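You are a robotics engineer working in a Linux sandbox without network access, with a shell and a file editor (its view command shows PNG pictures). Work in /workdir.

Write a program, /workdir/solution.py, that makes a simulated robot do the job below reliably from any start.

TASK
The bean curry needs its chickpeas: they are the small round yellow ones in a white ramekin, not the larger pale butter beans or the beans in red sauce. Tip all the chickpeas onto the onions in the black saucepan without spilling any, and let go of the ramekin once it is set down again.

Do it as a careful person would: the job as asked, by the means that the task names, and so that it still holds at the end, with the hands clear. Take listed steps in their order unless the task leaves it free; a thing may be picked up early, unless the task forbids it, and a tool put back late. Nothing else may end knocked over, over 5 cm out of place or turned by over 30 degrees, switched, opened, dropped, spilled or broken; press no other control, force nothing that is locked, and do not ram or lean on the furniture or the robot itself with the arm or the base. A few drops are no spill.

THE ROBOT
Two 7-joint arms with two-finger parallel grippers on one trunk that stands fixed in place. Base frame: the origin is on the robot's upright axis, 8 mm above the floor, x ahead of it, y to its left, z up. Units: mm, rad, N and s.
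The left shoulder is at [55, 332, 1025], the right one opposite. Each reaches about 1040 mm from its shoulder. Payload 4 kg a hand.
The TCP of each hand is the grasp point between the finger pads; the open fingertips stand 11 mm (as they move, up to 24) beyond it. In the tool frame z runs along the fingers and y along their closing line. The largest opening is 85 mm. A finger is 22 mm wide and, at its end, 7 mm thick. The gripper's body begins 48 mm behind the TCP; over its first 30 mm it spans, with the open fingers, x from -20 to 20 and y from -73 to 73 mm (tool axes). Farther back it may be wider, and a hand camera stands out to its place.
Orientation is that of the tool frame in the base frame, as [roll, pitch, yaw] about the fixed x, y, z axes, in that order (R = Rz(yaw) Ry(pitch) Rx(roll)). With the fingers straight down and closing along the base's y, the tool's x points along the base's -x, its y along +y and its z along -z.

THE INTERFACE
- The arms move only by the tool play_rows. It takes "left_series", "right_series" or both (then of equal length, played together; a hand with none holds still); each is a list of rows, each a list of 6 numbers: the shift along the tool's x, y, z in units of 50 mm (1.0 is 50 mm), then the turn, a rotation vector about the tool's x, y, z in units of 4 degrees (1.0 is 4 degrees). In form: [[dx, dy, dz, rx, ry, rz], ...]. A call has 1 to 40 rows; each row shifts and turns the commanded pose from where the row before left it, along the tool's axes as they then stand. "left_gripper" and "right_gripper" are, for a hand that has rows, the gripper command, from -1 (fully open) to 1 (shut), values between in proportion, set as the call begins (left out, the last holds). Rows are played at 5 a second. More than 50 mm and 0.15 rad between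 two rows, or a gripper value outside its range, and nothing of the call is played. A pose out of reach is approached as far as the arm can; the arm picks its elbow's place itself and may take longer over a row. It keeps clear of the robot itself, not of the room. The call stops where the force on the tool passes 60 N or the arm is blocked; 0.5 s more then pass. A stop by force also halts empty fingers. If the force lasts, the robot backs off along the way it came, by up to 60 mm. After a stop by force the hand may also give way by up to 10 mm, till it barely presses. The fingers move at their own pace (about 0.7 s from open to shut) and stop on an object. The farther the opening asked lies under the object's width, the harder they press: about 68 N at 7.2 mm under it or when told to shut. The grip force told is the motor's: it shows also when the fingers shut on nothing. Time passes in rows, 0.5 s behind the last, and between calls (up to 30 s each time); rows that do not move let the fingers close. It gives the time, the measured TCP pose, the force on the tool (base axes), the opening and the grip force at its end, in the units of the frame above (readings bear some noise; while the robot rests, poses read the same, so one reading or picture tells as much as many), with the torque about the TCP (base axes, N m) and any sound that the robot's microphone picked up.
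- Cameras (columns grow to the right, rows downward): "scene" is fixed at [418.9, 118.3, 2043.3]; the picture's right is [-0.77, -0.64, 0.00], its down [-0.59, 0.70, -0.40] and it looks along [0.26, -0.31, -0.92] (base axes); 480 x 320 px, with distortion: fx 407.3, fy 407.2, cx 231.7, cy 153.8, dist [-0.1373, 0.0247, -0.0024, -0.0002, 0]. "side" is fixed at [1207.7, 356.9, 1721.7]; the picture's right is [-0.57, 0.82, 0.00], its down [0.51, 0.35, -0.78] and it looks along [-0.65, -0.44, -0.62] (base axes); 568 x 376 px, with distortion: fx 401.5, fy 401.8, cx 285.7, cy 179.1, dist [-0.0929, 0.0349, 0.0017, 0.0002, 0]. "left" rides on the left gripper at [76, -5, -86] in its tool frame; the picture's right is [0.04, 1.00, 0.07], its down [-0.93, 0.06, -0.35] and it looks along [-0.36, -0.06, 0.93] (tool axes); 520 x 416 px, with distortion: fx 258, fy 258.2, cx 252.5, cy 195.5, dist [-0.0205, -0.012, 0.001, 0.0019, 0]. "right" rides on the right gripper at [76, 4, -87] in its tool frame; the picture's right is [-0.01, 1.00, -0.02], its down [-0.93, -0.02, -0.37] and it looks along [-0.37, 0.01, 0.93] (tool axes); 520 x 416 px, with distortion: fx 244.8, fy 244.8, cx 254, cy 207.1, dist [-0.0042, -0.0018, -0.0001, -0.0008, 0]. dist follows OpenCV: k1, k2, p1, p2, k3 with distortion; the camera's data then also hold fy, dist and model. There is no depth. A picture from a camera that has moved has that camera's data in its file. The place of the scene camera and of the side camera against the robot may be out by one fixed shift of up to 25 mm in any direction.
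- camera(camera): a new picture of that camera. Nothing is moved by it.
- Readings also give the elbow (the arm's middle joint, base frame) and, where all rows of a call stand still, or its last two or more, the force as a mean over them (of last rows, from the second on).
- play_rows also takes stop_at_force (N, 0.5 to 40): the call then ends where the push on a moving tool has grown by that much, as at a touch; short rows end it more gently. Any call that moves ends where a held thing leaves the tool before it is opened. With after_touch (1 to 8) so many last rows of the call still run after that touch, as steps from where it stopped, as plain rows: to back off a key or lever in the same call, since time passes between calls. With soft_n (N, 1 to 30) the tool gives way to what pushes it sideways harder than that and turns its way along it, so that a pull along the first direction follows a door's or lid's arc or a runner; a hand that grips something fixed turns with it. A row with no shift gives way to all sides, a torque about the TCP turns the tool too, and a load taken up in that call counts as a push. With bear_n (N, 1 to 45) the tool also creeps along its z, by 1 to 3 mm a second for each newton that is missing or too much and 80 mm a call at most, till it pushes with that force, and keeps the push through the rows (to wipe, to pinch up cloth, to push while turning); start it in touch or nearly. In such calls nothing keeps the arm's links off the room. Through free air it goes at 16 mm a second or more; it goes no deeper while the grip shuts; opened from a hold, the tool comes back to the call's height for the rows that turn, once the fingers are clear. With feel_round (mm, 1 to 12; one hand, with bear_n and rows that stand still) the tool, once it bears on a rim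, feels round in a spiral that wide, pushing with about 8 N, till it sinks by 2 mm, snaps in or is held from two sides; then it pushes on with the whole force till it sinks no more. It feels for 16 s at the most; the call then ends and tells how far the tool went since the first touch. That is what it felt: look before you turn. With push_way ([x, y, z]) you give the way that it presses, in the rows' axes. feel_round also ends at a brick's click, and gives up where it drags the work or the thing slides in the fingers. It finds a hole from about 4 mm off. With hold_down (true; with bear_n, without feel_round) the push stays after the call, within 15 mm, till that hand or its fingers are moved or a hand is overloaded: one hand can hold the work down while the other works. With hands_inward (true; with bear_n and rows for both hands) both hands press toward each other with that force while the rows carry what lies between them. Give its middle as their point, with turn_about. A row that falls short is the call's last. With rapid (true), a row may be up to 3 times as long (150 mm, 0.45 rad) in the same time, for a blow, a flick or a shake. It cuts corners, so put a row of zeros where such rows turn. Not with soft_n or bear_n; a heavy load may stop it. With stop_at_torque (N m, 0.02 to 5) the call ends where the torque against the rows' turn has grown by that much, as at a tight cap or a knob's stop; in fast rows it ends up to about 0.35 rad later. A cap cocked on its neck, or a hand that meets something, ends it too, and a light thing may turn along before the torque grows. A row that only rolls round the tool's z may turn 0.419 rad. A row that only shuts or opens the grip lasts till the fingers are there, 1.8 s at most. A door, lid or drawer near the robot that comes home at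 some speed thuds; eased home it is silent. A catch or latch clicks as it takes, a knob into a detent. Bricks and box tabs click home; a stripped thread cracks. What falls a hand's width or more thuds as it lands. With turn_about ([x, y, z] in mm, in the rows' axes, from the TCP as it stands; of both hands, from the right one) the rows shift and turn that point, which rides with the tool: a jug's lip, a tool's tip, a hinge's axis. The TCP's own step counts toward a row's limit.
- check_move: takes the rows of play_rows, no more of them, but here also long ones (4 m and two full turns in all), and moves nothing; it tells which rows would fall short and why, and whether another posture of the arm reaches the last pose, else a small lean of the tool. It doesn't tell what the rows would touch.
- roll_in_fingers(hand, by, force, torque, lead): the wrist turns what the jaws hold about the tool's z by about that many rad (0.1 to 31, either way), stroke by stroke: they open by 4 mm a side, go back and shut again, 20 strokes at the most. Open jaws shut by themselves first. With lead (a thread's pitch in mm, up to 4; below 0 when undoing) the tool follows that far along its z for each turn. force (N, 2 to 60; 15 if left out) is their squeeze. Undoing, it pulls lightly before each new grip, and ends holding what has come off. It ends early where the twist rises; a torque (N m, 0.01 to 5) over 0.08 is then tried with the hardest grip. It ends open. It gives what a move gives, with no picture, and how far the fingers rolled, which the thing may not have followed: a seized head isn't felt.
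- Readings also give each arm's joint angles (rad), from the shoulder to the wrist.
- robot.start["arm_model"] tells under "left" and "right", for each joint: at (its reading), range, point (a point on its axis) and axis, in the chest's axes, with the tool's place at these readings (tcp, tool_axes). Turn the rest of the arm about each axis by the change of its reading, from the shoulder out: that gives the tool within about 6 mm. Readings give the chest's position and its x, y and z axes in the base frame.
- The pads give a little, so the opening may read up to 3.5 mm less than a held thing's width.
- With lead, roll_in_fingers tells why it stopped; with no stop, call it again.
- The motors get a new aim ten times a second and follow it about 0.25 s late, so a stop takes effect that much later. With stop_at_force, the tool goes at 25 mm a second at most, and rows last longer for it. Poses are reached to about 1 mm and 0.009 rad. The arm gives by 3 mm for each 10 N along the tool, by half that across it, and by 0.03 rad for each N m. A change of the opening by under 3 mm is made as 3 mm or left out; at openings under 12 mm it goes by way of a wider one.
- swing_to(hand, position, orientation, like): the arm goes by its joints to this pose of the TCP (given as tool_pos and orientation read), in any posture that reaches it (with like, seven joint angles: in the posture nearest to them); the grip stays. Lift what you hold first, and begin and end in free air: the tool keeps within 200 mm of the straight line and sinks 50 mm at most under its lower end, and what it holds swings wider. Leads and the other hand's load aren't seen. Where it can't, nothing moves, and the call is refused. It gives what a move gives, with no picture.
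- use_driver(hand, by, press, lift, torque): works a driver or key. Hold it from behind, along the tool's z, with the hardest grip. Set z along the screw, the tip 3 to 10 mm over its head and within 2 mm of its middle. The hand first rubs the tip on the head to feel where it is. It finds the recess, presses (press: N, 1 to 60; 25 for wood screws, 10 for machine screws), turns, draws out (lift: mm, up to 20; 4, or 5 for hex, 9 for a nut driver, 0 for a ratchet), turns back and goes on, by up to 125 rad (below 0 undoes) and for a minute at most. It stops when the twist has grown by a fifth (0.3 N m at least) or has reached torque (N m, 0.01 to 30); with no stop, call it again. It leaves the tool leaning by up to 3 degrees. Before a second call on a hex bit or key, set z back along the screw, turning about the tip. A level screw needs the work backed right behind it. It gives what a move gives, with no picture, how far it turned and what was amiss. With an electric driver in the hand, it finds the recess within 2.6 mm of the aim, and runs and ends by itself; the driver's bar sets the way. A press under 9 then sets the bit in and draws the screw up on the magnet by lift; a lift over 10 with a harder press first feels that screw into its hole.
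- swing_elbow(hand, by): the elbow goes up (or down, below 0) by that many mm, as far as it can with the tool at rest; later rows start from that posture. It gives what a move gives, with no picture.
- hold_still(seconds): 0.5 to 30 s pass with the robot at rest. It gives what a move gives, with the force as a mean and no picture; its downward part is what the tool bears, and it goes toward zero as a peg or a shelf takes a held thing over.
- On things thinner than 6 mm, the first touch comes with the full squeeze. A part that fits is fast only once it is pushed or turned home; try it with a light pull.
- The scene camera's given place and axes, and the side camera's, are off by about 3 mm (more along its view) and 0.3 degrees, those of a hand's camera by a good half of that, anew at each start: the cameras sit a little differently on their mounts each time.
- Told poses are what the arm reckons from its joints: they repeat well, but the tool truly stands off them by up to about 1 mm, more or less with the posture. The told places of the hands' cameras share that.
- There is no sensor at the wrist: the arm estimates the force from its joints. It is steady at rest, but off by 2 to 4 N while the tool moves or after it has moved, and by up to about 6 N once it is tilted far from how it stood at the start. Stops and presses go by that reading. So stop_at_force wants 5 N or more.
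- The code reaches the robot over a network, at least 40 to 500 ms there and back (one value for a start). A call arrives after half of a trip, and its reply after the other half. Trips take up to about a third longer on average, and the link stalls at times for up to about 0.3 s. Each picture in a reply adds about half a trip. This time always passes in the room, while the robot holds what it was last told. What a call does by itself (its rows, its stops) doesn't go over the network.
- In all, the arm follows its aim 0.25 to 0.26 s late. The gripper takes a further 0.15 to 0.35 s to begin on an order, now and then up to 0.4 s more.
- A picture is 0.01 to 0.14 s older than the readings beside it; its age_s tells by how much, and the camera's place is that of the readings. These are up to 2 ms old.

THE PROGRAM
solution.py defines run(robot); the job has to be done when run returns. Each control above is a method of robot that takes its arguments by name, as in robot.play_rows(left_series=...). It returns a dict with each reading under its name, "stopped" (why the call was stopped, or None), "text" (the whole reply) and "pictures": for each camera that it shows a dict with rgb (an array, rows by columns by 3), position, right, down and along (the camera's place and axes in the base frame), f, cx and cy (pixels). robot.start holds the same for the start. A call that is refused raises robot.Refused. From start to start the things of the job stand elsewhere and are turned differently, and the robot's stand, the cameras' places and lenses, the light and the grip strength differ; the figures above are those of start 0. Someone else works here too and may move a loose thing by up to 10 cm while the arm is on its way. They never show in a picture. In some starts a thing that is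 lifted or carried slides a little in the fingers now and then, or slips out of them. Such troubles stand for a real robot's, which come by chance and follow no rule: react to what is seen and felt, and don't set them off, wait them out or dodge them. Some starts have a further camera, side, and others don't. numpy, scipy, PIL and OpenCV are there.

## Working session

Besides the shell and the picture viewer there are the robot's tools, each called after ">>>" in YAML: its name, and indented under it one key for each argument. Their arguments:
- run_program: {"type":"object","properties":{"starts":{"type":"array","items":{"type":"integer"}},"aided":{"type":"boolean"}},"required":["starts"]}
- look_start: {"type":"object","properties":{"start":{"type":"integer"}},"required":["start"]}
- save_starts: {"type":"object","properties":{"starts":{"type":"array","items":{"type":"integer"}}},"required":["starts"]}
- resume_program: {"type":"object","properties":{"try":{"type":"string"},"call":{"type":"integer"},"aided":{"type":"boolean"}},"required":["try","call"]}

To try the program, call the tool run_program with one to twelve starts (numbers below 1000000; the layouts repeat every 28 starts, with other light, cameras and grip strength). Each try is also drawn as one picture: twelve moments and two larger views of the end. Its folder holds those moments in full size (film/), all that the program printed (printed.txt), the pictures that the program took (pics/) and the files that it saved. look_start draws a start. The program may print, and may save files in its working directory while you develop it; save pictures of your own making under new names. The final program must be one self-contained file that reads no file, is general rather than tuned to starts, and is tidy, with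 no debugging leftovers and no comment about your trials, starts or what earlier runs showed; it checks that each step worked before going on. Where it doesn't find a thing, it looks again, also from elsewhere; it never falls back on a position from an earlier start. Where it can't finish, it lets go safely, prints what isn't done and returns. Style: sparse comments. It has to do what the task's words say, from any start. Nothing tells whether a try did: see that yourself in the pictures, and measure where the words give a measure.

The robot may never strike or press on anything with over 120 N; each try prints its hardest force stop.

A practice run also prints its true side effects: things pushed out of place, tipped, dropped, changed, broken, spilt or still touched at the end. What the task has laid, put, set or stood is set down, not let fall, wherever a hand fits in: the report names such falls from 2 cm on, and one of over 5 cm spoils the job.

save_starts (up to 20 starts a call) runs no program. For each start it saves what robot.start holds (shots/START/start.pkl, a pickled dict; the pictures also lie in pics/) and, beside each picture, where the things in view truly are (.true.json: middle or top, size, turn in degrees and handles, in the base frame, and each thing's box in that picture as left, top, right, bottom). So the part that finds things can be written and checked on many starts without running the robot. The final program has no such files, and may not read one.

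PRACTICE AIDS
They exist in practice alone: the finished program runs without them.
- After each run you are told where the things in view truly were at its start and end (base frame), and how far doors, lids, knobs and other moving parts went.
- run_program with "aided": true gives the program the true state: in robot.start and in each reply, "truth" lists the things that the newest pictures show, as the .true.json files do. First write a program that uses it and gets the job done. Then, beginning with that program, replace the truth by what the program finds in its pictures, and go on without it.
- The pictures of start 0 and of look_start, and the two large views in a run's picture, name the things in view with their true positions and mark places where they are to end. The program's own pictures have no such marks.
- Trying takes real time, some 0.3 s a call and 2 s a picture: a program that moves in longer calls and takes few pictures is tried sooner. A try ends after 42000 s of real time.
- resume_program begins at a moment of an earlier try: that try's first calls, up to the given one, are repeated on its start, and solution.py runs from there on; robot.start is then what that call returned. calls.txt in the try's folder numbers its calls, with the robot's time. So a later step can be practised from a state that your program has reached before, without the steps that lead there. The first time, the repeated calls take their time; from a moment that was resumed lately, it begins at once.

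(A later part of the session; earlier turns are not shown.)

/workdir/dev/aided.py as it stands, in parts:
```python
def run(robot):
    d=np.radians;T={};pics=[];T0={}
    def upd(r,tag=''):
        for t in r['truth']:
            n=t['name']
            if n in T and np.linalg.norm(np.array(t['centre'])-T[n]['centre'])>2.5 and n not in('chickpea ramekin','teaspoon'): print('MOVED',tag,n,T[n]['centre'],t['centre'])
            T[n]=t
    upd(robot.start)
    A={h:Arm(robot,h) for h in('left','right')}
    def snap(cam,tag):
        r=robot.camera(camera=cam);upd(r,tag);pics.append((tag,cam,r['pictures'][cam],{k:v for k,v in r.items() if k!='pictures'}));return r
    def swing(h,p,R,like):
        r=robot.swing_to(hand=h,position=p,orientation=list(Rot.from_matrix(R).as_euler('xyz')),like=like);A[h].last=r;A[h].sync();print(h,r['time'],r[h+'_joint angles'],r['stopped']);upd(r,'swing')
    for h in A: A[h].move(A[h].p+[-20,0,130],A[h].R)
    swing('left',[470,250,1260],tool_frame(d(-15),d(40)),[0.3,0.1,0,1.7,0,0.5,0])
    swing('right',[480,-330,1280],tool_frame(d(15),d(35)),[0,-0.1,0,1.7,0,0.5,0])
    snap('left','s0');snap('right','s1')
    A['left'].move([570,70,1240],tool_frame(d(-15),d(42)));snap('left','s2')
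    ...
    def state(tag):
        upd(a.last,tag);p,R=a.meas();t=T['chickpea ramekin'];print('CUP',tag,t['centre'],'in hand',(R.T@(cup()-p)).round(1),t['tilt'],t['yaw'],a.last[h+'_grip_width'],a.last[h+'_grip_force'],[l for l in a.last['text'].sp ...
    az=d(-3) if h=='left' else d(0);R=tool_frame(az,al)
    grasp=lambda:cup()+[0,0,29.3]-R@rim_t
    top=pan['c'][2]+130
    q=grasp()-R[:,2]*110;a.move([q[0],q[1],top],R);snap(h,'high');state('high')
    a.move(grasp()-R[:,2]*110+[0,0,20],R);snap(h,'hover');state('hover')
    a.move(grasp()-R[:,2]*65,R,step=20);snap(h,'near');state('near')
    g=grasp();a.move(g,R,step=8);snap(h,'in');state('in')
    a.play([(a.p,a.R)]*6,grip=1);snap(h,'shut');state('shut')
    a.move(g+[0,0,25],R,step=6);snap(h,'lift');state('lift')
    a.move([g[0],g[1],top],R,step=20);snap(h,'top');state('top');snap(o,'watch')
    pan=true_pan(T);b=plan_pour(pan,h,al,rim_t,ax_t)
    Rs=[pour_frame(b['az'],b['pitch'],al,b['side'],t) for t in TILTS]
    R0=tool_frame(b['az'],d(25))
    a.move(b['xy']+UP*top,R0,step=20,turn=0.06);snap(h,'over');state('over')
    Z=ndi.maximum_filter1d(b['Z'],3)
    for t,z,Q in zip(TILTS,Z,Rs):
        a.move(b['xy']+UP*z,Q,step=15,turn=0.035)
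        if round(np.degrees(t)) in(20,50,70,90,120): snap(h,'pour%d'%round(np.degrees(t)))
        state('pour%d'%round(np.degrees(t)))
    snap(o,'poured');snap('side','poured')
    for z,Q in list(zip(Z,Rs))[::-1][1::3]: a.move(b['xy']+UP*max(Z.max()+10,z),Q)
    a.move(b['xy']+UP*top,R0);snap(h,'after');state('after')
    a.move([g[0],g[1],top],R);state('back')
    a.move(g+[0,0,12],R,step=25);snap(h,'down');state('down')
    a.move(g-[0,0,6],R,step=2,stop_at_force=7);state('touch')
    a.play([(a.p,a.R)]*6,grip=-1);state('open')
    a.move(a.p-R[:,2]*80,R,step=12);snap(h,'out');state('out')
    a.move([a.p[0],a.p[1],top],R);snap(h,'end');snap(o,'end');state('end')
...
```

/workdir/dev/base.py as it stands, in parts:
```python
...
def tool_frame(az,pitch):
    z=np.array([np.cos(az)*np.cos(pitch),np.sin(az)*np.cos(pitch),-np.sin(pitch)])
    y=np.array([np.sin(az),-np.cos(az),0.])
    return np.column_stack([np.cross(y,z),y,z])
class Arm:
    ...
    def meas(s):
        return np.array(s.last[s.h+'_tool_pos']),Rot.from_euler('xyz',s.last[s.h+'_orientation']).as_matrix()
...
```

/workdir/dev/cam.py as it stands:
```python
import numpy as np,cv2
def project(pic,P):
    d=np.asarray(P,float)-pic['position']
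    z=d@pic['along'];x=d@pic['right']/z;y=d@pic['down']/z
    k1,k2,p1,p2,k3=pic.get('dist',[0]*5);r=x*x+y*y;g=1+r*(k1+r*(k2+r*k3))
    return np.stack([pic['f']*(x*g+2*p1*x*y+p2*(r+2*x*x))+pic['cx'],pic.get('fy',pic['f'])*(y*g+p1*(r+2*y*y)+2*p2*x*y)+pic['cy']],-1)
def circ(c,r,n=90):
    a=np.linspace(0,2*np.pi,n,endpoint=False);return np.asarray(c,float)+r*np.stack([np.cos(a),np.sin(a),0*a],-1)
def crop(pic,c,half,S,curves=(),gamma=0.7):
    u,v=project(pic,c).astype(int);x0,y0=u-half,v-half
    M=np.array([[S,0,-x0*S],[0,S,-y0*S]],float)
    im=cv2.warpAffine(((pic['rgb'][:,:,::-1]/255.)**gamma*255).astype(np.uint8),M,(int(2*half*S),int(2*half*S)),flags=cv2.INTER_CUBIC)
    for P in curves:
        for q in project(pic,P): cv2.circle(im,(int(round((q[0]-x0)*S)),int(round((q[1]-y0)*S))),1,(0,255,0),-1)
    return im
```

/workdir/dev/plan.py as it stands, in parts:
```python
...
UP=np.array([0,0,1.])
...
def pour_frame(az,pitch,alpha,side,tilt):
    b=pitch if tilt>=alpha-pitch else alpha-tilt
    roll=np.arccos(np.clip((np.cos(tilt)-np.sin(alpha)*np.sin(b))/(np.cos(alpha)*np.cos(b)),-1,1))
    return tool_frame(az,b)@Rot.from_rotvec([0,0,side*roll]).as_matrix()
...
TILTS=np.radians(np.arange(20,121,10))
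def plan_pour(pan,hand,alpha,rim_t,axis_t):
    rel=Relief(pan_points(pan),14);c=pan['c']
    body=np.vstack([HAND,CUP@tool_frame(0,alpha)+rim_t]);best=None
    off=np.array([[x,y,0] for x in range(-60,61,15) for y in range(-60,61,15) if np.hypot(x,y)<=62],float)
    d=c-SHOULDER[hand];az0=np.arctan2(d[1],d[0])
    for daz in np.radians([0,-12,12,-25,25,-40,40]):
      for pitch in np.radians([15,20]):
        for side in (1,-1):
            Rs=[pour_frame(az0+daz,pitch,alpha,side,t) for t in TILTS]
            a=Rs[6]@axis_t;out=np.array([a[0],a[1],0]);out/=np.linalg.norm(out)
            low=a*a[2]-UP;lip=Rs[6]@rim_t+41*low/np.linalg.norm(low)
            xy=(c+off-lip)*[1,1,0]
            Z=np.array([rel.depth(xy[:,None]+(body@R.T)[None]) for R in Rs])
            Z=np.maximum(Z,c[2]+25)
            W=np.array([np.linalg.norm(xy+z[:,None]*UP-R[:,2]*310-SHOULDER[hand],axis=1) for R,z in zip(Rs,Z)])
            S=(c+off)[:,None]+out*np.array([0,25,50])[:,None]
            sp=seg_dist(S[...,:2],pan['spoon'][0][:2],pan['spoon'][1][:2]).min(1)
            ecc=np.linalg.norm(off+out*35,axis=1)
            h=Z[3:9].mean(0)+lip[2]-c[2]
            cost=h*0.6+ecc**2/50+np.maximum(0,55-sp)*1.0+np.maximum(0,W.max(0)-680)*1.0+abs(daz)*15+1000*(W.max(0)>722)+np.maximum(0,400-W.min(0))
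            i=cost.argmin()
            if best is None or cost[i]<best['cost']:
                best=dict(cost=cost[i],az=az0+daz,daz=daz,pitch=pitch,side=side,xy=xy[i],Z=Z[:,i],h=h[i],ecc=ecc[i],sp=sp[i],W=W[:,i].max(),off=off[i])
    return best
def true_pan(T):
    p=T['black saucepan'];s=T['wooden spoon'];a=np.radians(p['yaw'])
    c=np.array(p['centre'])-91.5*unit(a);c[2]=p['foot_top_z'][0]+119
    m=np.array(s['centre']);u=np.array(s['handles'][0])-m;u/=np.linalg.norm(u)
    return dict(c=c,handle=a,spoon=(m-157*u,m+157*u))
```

View /workdir/tmp/m.png

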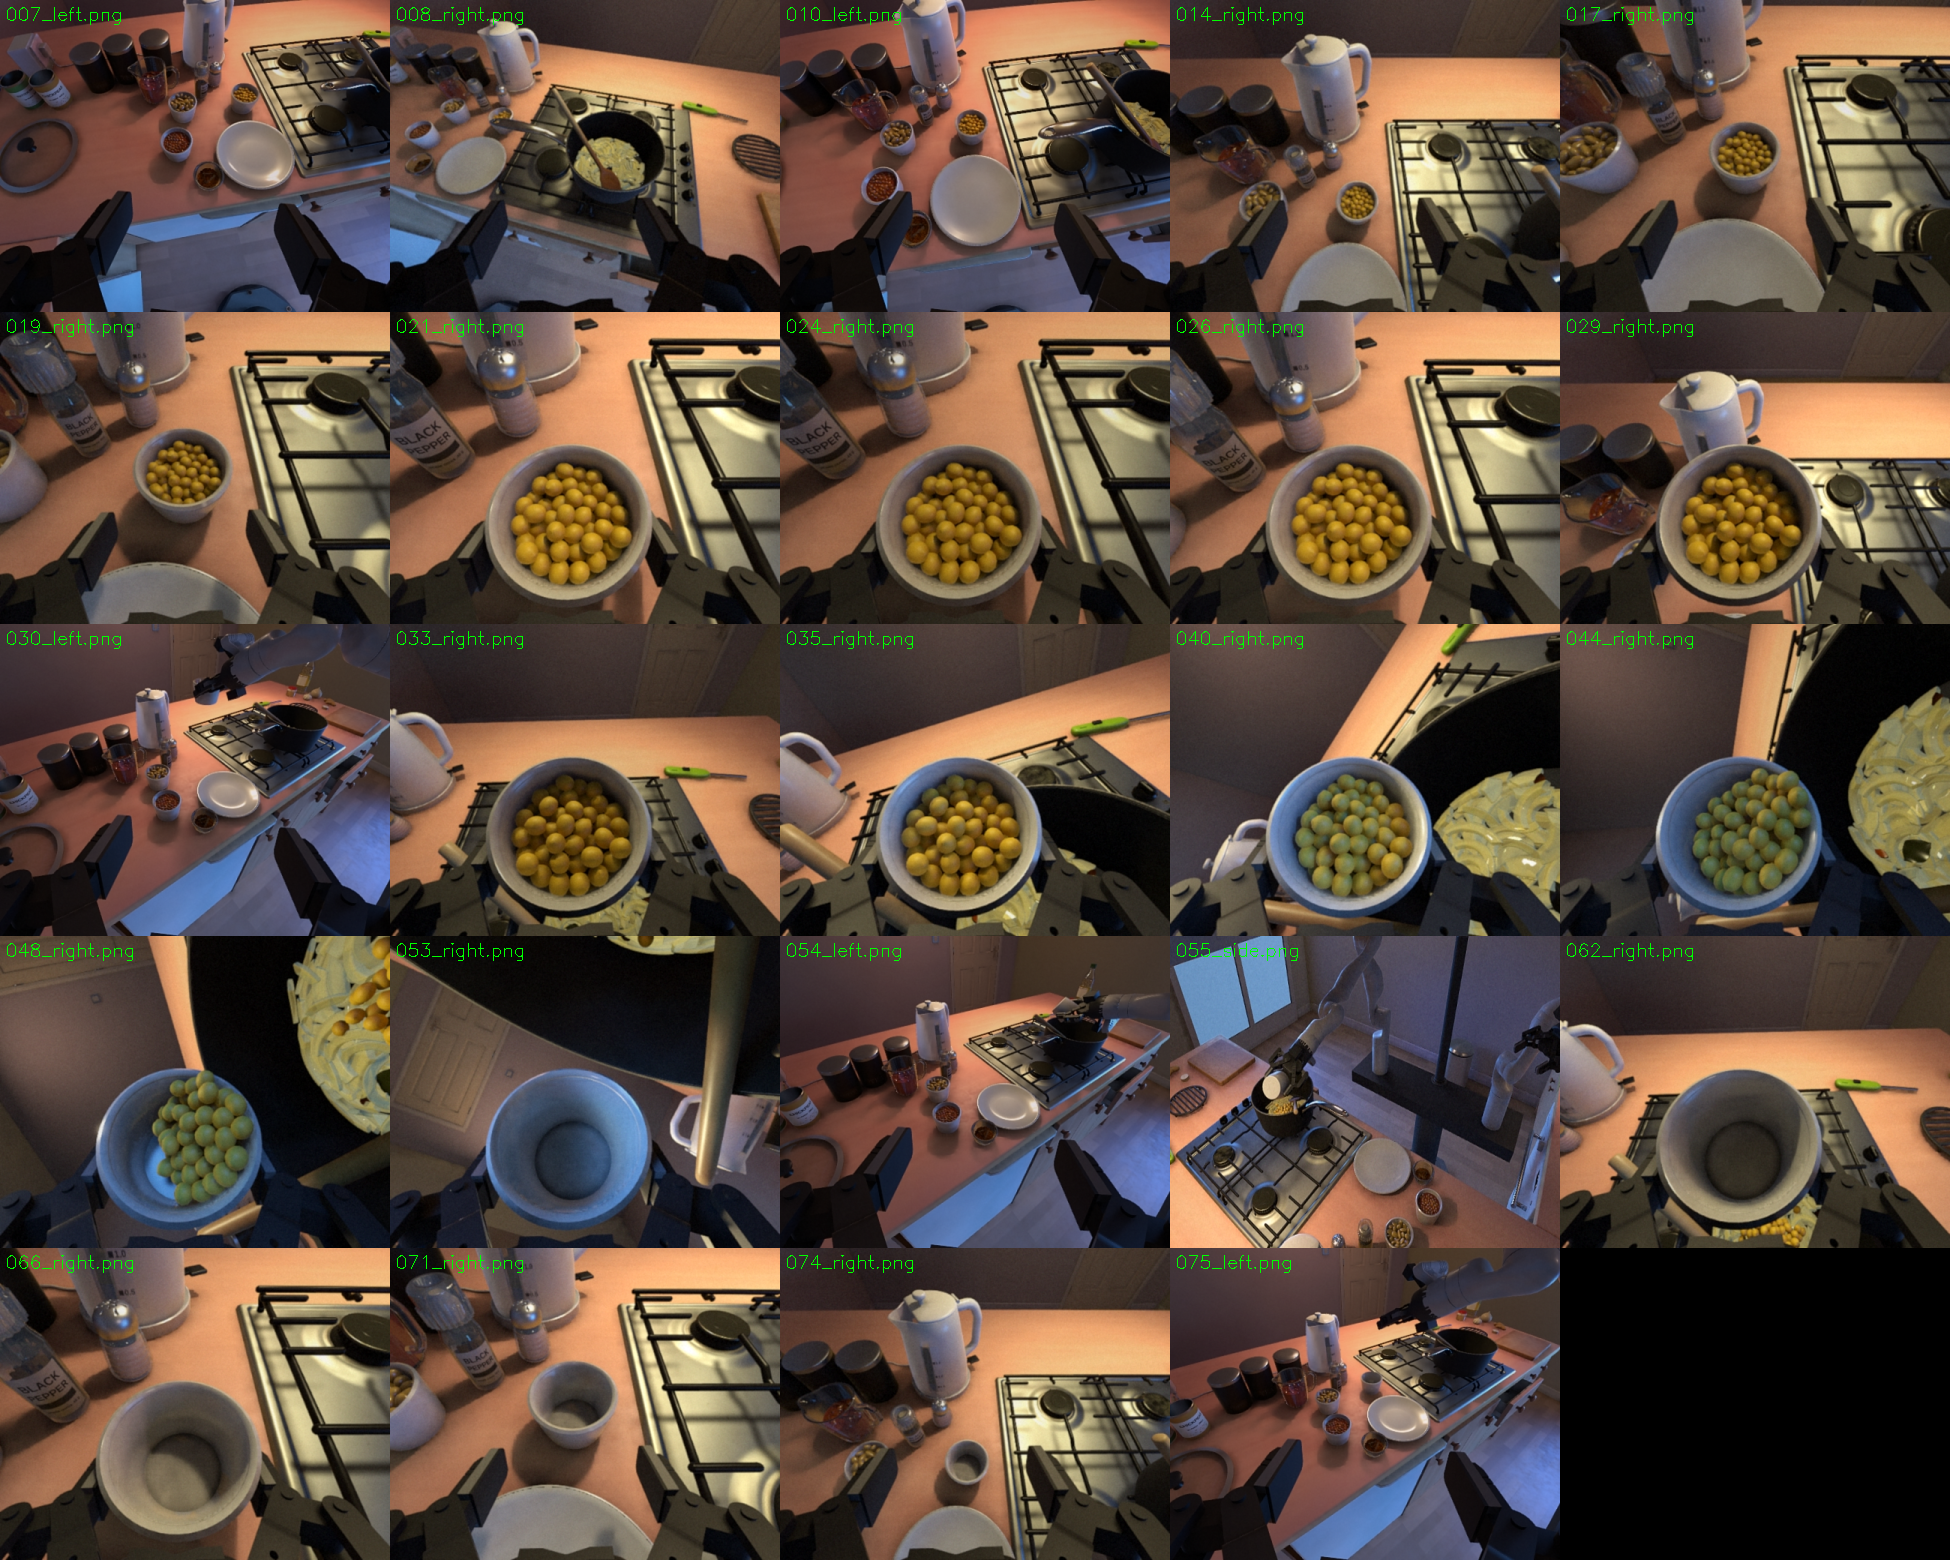

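```bash
cd /workdir; cat > dev/kin.py <<'E'
def turn(w):
    return cv2.Rodrigues(np.asarray(w,float))[0]
def rotvec(R):
    return Rot.from_matrix(R).as_rotvec()
class Chain:
    def __init__(s,start,h):
        m=start['arm_model'][h];o=np.array(start['chest position'])
        s.at=np.array(m['at']);s.range=np.array(m['range']);s.point=np.array(m['point'])+o;s.axis=np.array(m['axis']);s.tcp=np.array(m['tcp'])+o;s.R0=np.array(m['tool_axes']).T
    def fk(s,q):
        R=np.eye(3);t=np.zeros(3);P=np.zeros((7,3));A=np.zeros((7,3))
        for i in range(7):
            P[i]=R@s.point[i]+t;A[i]=R@s.axis[i]
            R=R@turn(s.axis[i]*(q[i]-s.at[i]));t=P[i]-R@s.point[i]
        return R@s.tcp+t,R@s.R0,P,A
    def step(s,q,p,R,w=np.ones(7),lam=0.02):
        for k in range(4):
            a,Q,P,A=s.fk(q);e=np.r_[(p-a)/1000,cv2.Rodrigues(R@Q.T)[0].ravel()*.3]
            if np.linalg.norm(e)<1e-3:break
            J=np.vstack([np.cross(A,a-P).T/1000,A.T*.3])
            q=q+w*(J.T@np.linalg.solve((J*w)@J.T+lam**2*np.eye(6),e))
        return q
E
cat dev/base.py dev/kin.py > tmp/a.py; cat >> tmp/a.py <<'E'
np.set_printoptions(precision=2,suppress=True,linewidth=200)
for s,h in((0,'right'),(1,'left')):
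    st=pickle.load(open(f'shots/{s}/start.pkl','rb'));C=Chain(st,h)
    P=pickle.load(open(f'runs/004_start{s}/pics.pkl','rb'))
    q=np.array(P[0][3][h+'_joint angles'])
    for tag,cam,pic,r in P[1:]:
        if cam!=h: continue
        p=np.array(r[h+'_tool_pos']);R=Rot.from_euler('xyz',r[h+'_orientation']).as_matrix()
        a,Q,_,_=C.fk(q);w=rotvec(Q.T@R)
        for t in np.linspace(0,1,20): q=C.step(q,a+(p-a)*t,Q@turn(w*t))
        qq=np.array(r[h+'_joint angles'])
        print(tag,q,qq,(C.fk(qq)[0]-p).round(),np.round(r[h+'_elbow']))
        if tag=='pour120':break
E
python3 tmp/a.py
```

```text
Traceback (most recent call last):
  File "/workdir/tmp/a.py", line 57, in <module>
    q=np.array(P[0][3][h+'_joint angles'])
               ~~~~~~~^^^^^^^^^^^^^^^^^^^
KeyError: 'right_joint angles'
```

```bash
cd /workdir; cat dev/base.py dev/kin.py > tmp/a.py; cat >> tmp/a.py <<'E'
import re
np.set_printoptions(precision=2,suppress=True,linewidth=200)
for s,h in((0,'right'),(1,'left')):
    st=pickle.load(open(f'shots/{s}/start.pkl','rb'));C=Chain(st,h)
    L=open(f'runs/004_start{s}/printed.txt').read().split('\n')
    Q=[np.array(eval(re.search(r'q (\[.*?\])',l).group(1))) for l in L if l.startswith('t ')]
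    q0=[np.array(eval(re.search(r'(\[.*?\])',l).group(1))) for l in L if l.startswith(h+' ') and 'cost' not in l][0]
    Q=([Q[2]] if h=='left' else [])+Q[4:];q=q0
    for i,qq in enumerate(Q[:27 if s==0 else 15]):
        p,R,P,_=C.fk(qq)
        a,M,_,_=C.fk(q);w=rotvec(M.T@R)
        for t in np.linspace(0,1,20): q=C.step(q,a+(p-a)*t,M@turn(w*t))
        if i%2==0:print(q,qq,P[3].round())
E
python3 tmp/a.py
```

```text
[ 0.53  0.64 -0.36  0.97  1.03  0.98 -1.1 ] [ 0.59  0.63 -0.24  0.98  0.94  0.94 -1.07] [ 268. -198. 1366.]
[ 0.58  0.86 -0.15  1.26  1.38  0.62 -1.67] [ 0.65  0.85 -0.01  1.26  1.27  0.55 -1.64] [ 314. -142. 1303.]
[ 0.54  1.   -0.16  1.08  1.35  0.59 -1.58] [ 0.6   0.99 -0.03  1.09  1.23  0.53 -1.55] [ 354. -137. 1256.]
[ 0.5   0.89 -0.44  0.5   1.    1.07 -0.82] [ 0.53  0.88 -0.32  0.49  0.89  1.05 -0.79] [ 342. -171. 1294.]
[-0.35  0.53 -0.59  1.82  2.49  0.5  -2.61] [ 0.68  0.58  0.93  1.85  0.6  -0.46 -1.22] [ 248. -187. 1373.]
[-0.45  0.58 -0.76  1.82  2.43  0.56 -2.95] [ 0.6   0.54  0.79  1.86  0.47 -0.42 -1.5 ] [ 246. -212. 1384.]
[-0.53  0.62 -0.89  1.8   2.35  0.61 -3.24] [ 0.5   0.49  0.63  1.84  0.34 -0.37 -1.74] [ 241. -239. 1394.]
[-0.6   0.67 -1.03  1.79  2.28  0.66 -3.54] [ 0.41  0.45  0.49  1.83  0.23 -0.33 -2.02] [ 234. -262. 1402.]
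[-0.66  0.74 -1.18  1.78  2.24  0.75 -3.88] [ 0.3   0.43  0.33  1.81  0.06 -0.3  -2.27] [ 232. -284. 1406.]
[-0.71  0.84 -1.36  1.76  2.21  0.86 -4.35] [ 0.15  0.41  0.14  1.8  -0.14 -0.28 -2.64] [ 227. -310. 1411.]
[-0.62  0.63 -1.05  1.75  2.2   0.62 -3.46] [ 0.39  0.41  0.47  1.79  0.27 -0.26 -2.03] [ 222. -270. 1409.]
[-0.37  0.47 -0.61  1.76  2.31  0.41 -2.44] [ 0.64  0.49  0.85  1.79  0.7  -0.33 -1.25] [ 225. -215. 1394.]
[ 0.5   0.91 -0.52  0.48  1.08  1.1  -0.82] [ 0.53  0.89 -0.36  0.48  0.93  1.07 -0.8 ] [ 345. -170. 1290.]
[ 0.49  1.01 -0.26  1.07  1.42  0.65 -1.59] [ 0.56  1.   -0.1   1.07  1.29  0.57 -1.56] [ 362. -146. 1253.]
[ 0.06  0.12 -0.63  1.46  0.5   0.84 -0.59] [ 0.06  0.12 -0.63  1.46  0.5   0.84 -0.59] [ 108.  334. 1443.]
[ 0.6   0.68 -0.24  1.44  1.4   0.7  -1.68] [ 0.59  0.68 -0.26  1.44  1.41  0.7  -1.69] [ 283.  187. 1352.]
[ 0.55  0.94 -0.2   1.2   1.46  0.6  -1.67] [ 0.55  0.94 -0.2   1.2   1.46  0.6  -1.67] [ 352.  158. 1274.]
[ 0.54  0.91 -0.23  1.18  1.4   0.63 -1.59] [ 0.54  0.91 -0.23  1.18  1.4   0.63 -1.58] [ 347.  165. 1285.]
[ 0.83  0.75 -0.51  0.96  1.28  0.69 -1.1 ] [ 0.83  0.74 -0.5   0.95  1.27  0.69 -1.09] [ 255.  125. 1337.]
[ 0.9   0.77 -0.29  1.23  1.77  0.53 -2.28] [ 0.89  0.77 -0.3   1.23  1.78  0.53 -2.27] [ 247.  107. 1329.]
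[ 0.87  0.77 -0.34  1.23  1.78  0.55 -2.7 ] [ 0.87  0.78 -0.35  1.23  1.79  0.56 -2.7 ] [ 253.  110. 1327.]
[ 0.85  0.76 -0.39  1.2   1.73  0.57 -3.03] [ 0.85  0.76 -0.4   1.2   1.74  0.58 -3.03] [ 256.  118. 1331.]
```

```bash
cd /workdir; python3 - <<'E'
s=open('dev/plan.py').read()
s=s.replace("def plan_pour(pan,hand,alpha,rim_t,axis_t):","def plan_pour(pan,hand,alpha,rim_t,axis_t,ok=None):").replace(";best=None\n",";best=[]\n")
s=s.replace("            if best is None or cost[i]<best['cost']:\n                best=dict(","            best.append(dict(").replace("off=off[i])\n    return best","off=off[i]))\n    best.sort(key=lambda b:b['cost'])\n    return next(b for b in best if ok is None or ok(b))")
open('dev/plan.py','w').write(s)
s=open('dev/aided.py').read()
s=s.replace("def run(robot):","LOG=open('log.txt','w')\ndef print(*a): LOG.write(' '.join(map(str,a))+'\\n');LOG.flush()\ndef run(robot):")
s=s.replace("    pan=true_pan(T);b=plan_pour(pan,h,al,rim_t,ax_t)\n","""    C=Chain(robot.start,h)
    def ok(b):
        q=np.array(a.last[h+'_joint angles'])
        for p,M in [(b['xy']+UP*top,tool_frame(b['az'],d(25)))]+[(b['xy']+UP*z,pour_frame(b['az'],b['pitch'],al,b['side'],t)) for t,z in zip(TILTS,b['Z'])]:
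            p0,M0,_,_=C.fk(q);w=rotvec(M0.T@M);n=int(max(np.linalg.norm(p-p0)/20,np.linalg.norm(w)/.1))+1
            for t in np.arange(1,n+1)/n:
                q=C.step(q,p0+(p-p0)*t,M0@turn(w*t))
                if (q<C.range[:,0]+.15).any() or (q>C.range[:,1]-.15).any(): return False
        print('PLAN',b['cost'],b['daz'],b['side'],q.round(2));return True
    pan=true_pan(T);b=plan_pour(pan,h,al,rim_t,ax_t,ok)
""")
s=s.replace("snap(h,'over');","snap(h,'over');snap(o,'over');snap('scene','over');").replace("in(20,50,70,90,120)","in(50,100,120)").replace("snap(o,'poured');snap('side','poured')","pass").replace("snap(h,'in');","snap(h,'in');").replace("snap(h,'shut');","")
s=s.replace("    upd(robot.start)\n","    upd(robot.start)\n    pics+=[('start',c,p,{k:v for k,v in robot.start.items() if k!='pictures'}) for c,p in robot.start['pictures'].items()]\n")
s=s.replace("{k:v for k,v in r.items() if k!='pictures'}));return r","{'truth':list(T.values()),'pose':{k:A[k].meas() for k in A}}));return r")
open('dev/aided.py','w').write(s)
E
cat dev/base.py dev/cam.py dev/kin.py dev/plan.py dev/aided.py > solution.py; python3 -m py_compile solution.py
```

```text
(no output)
```

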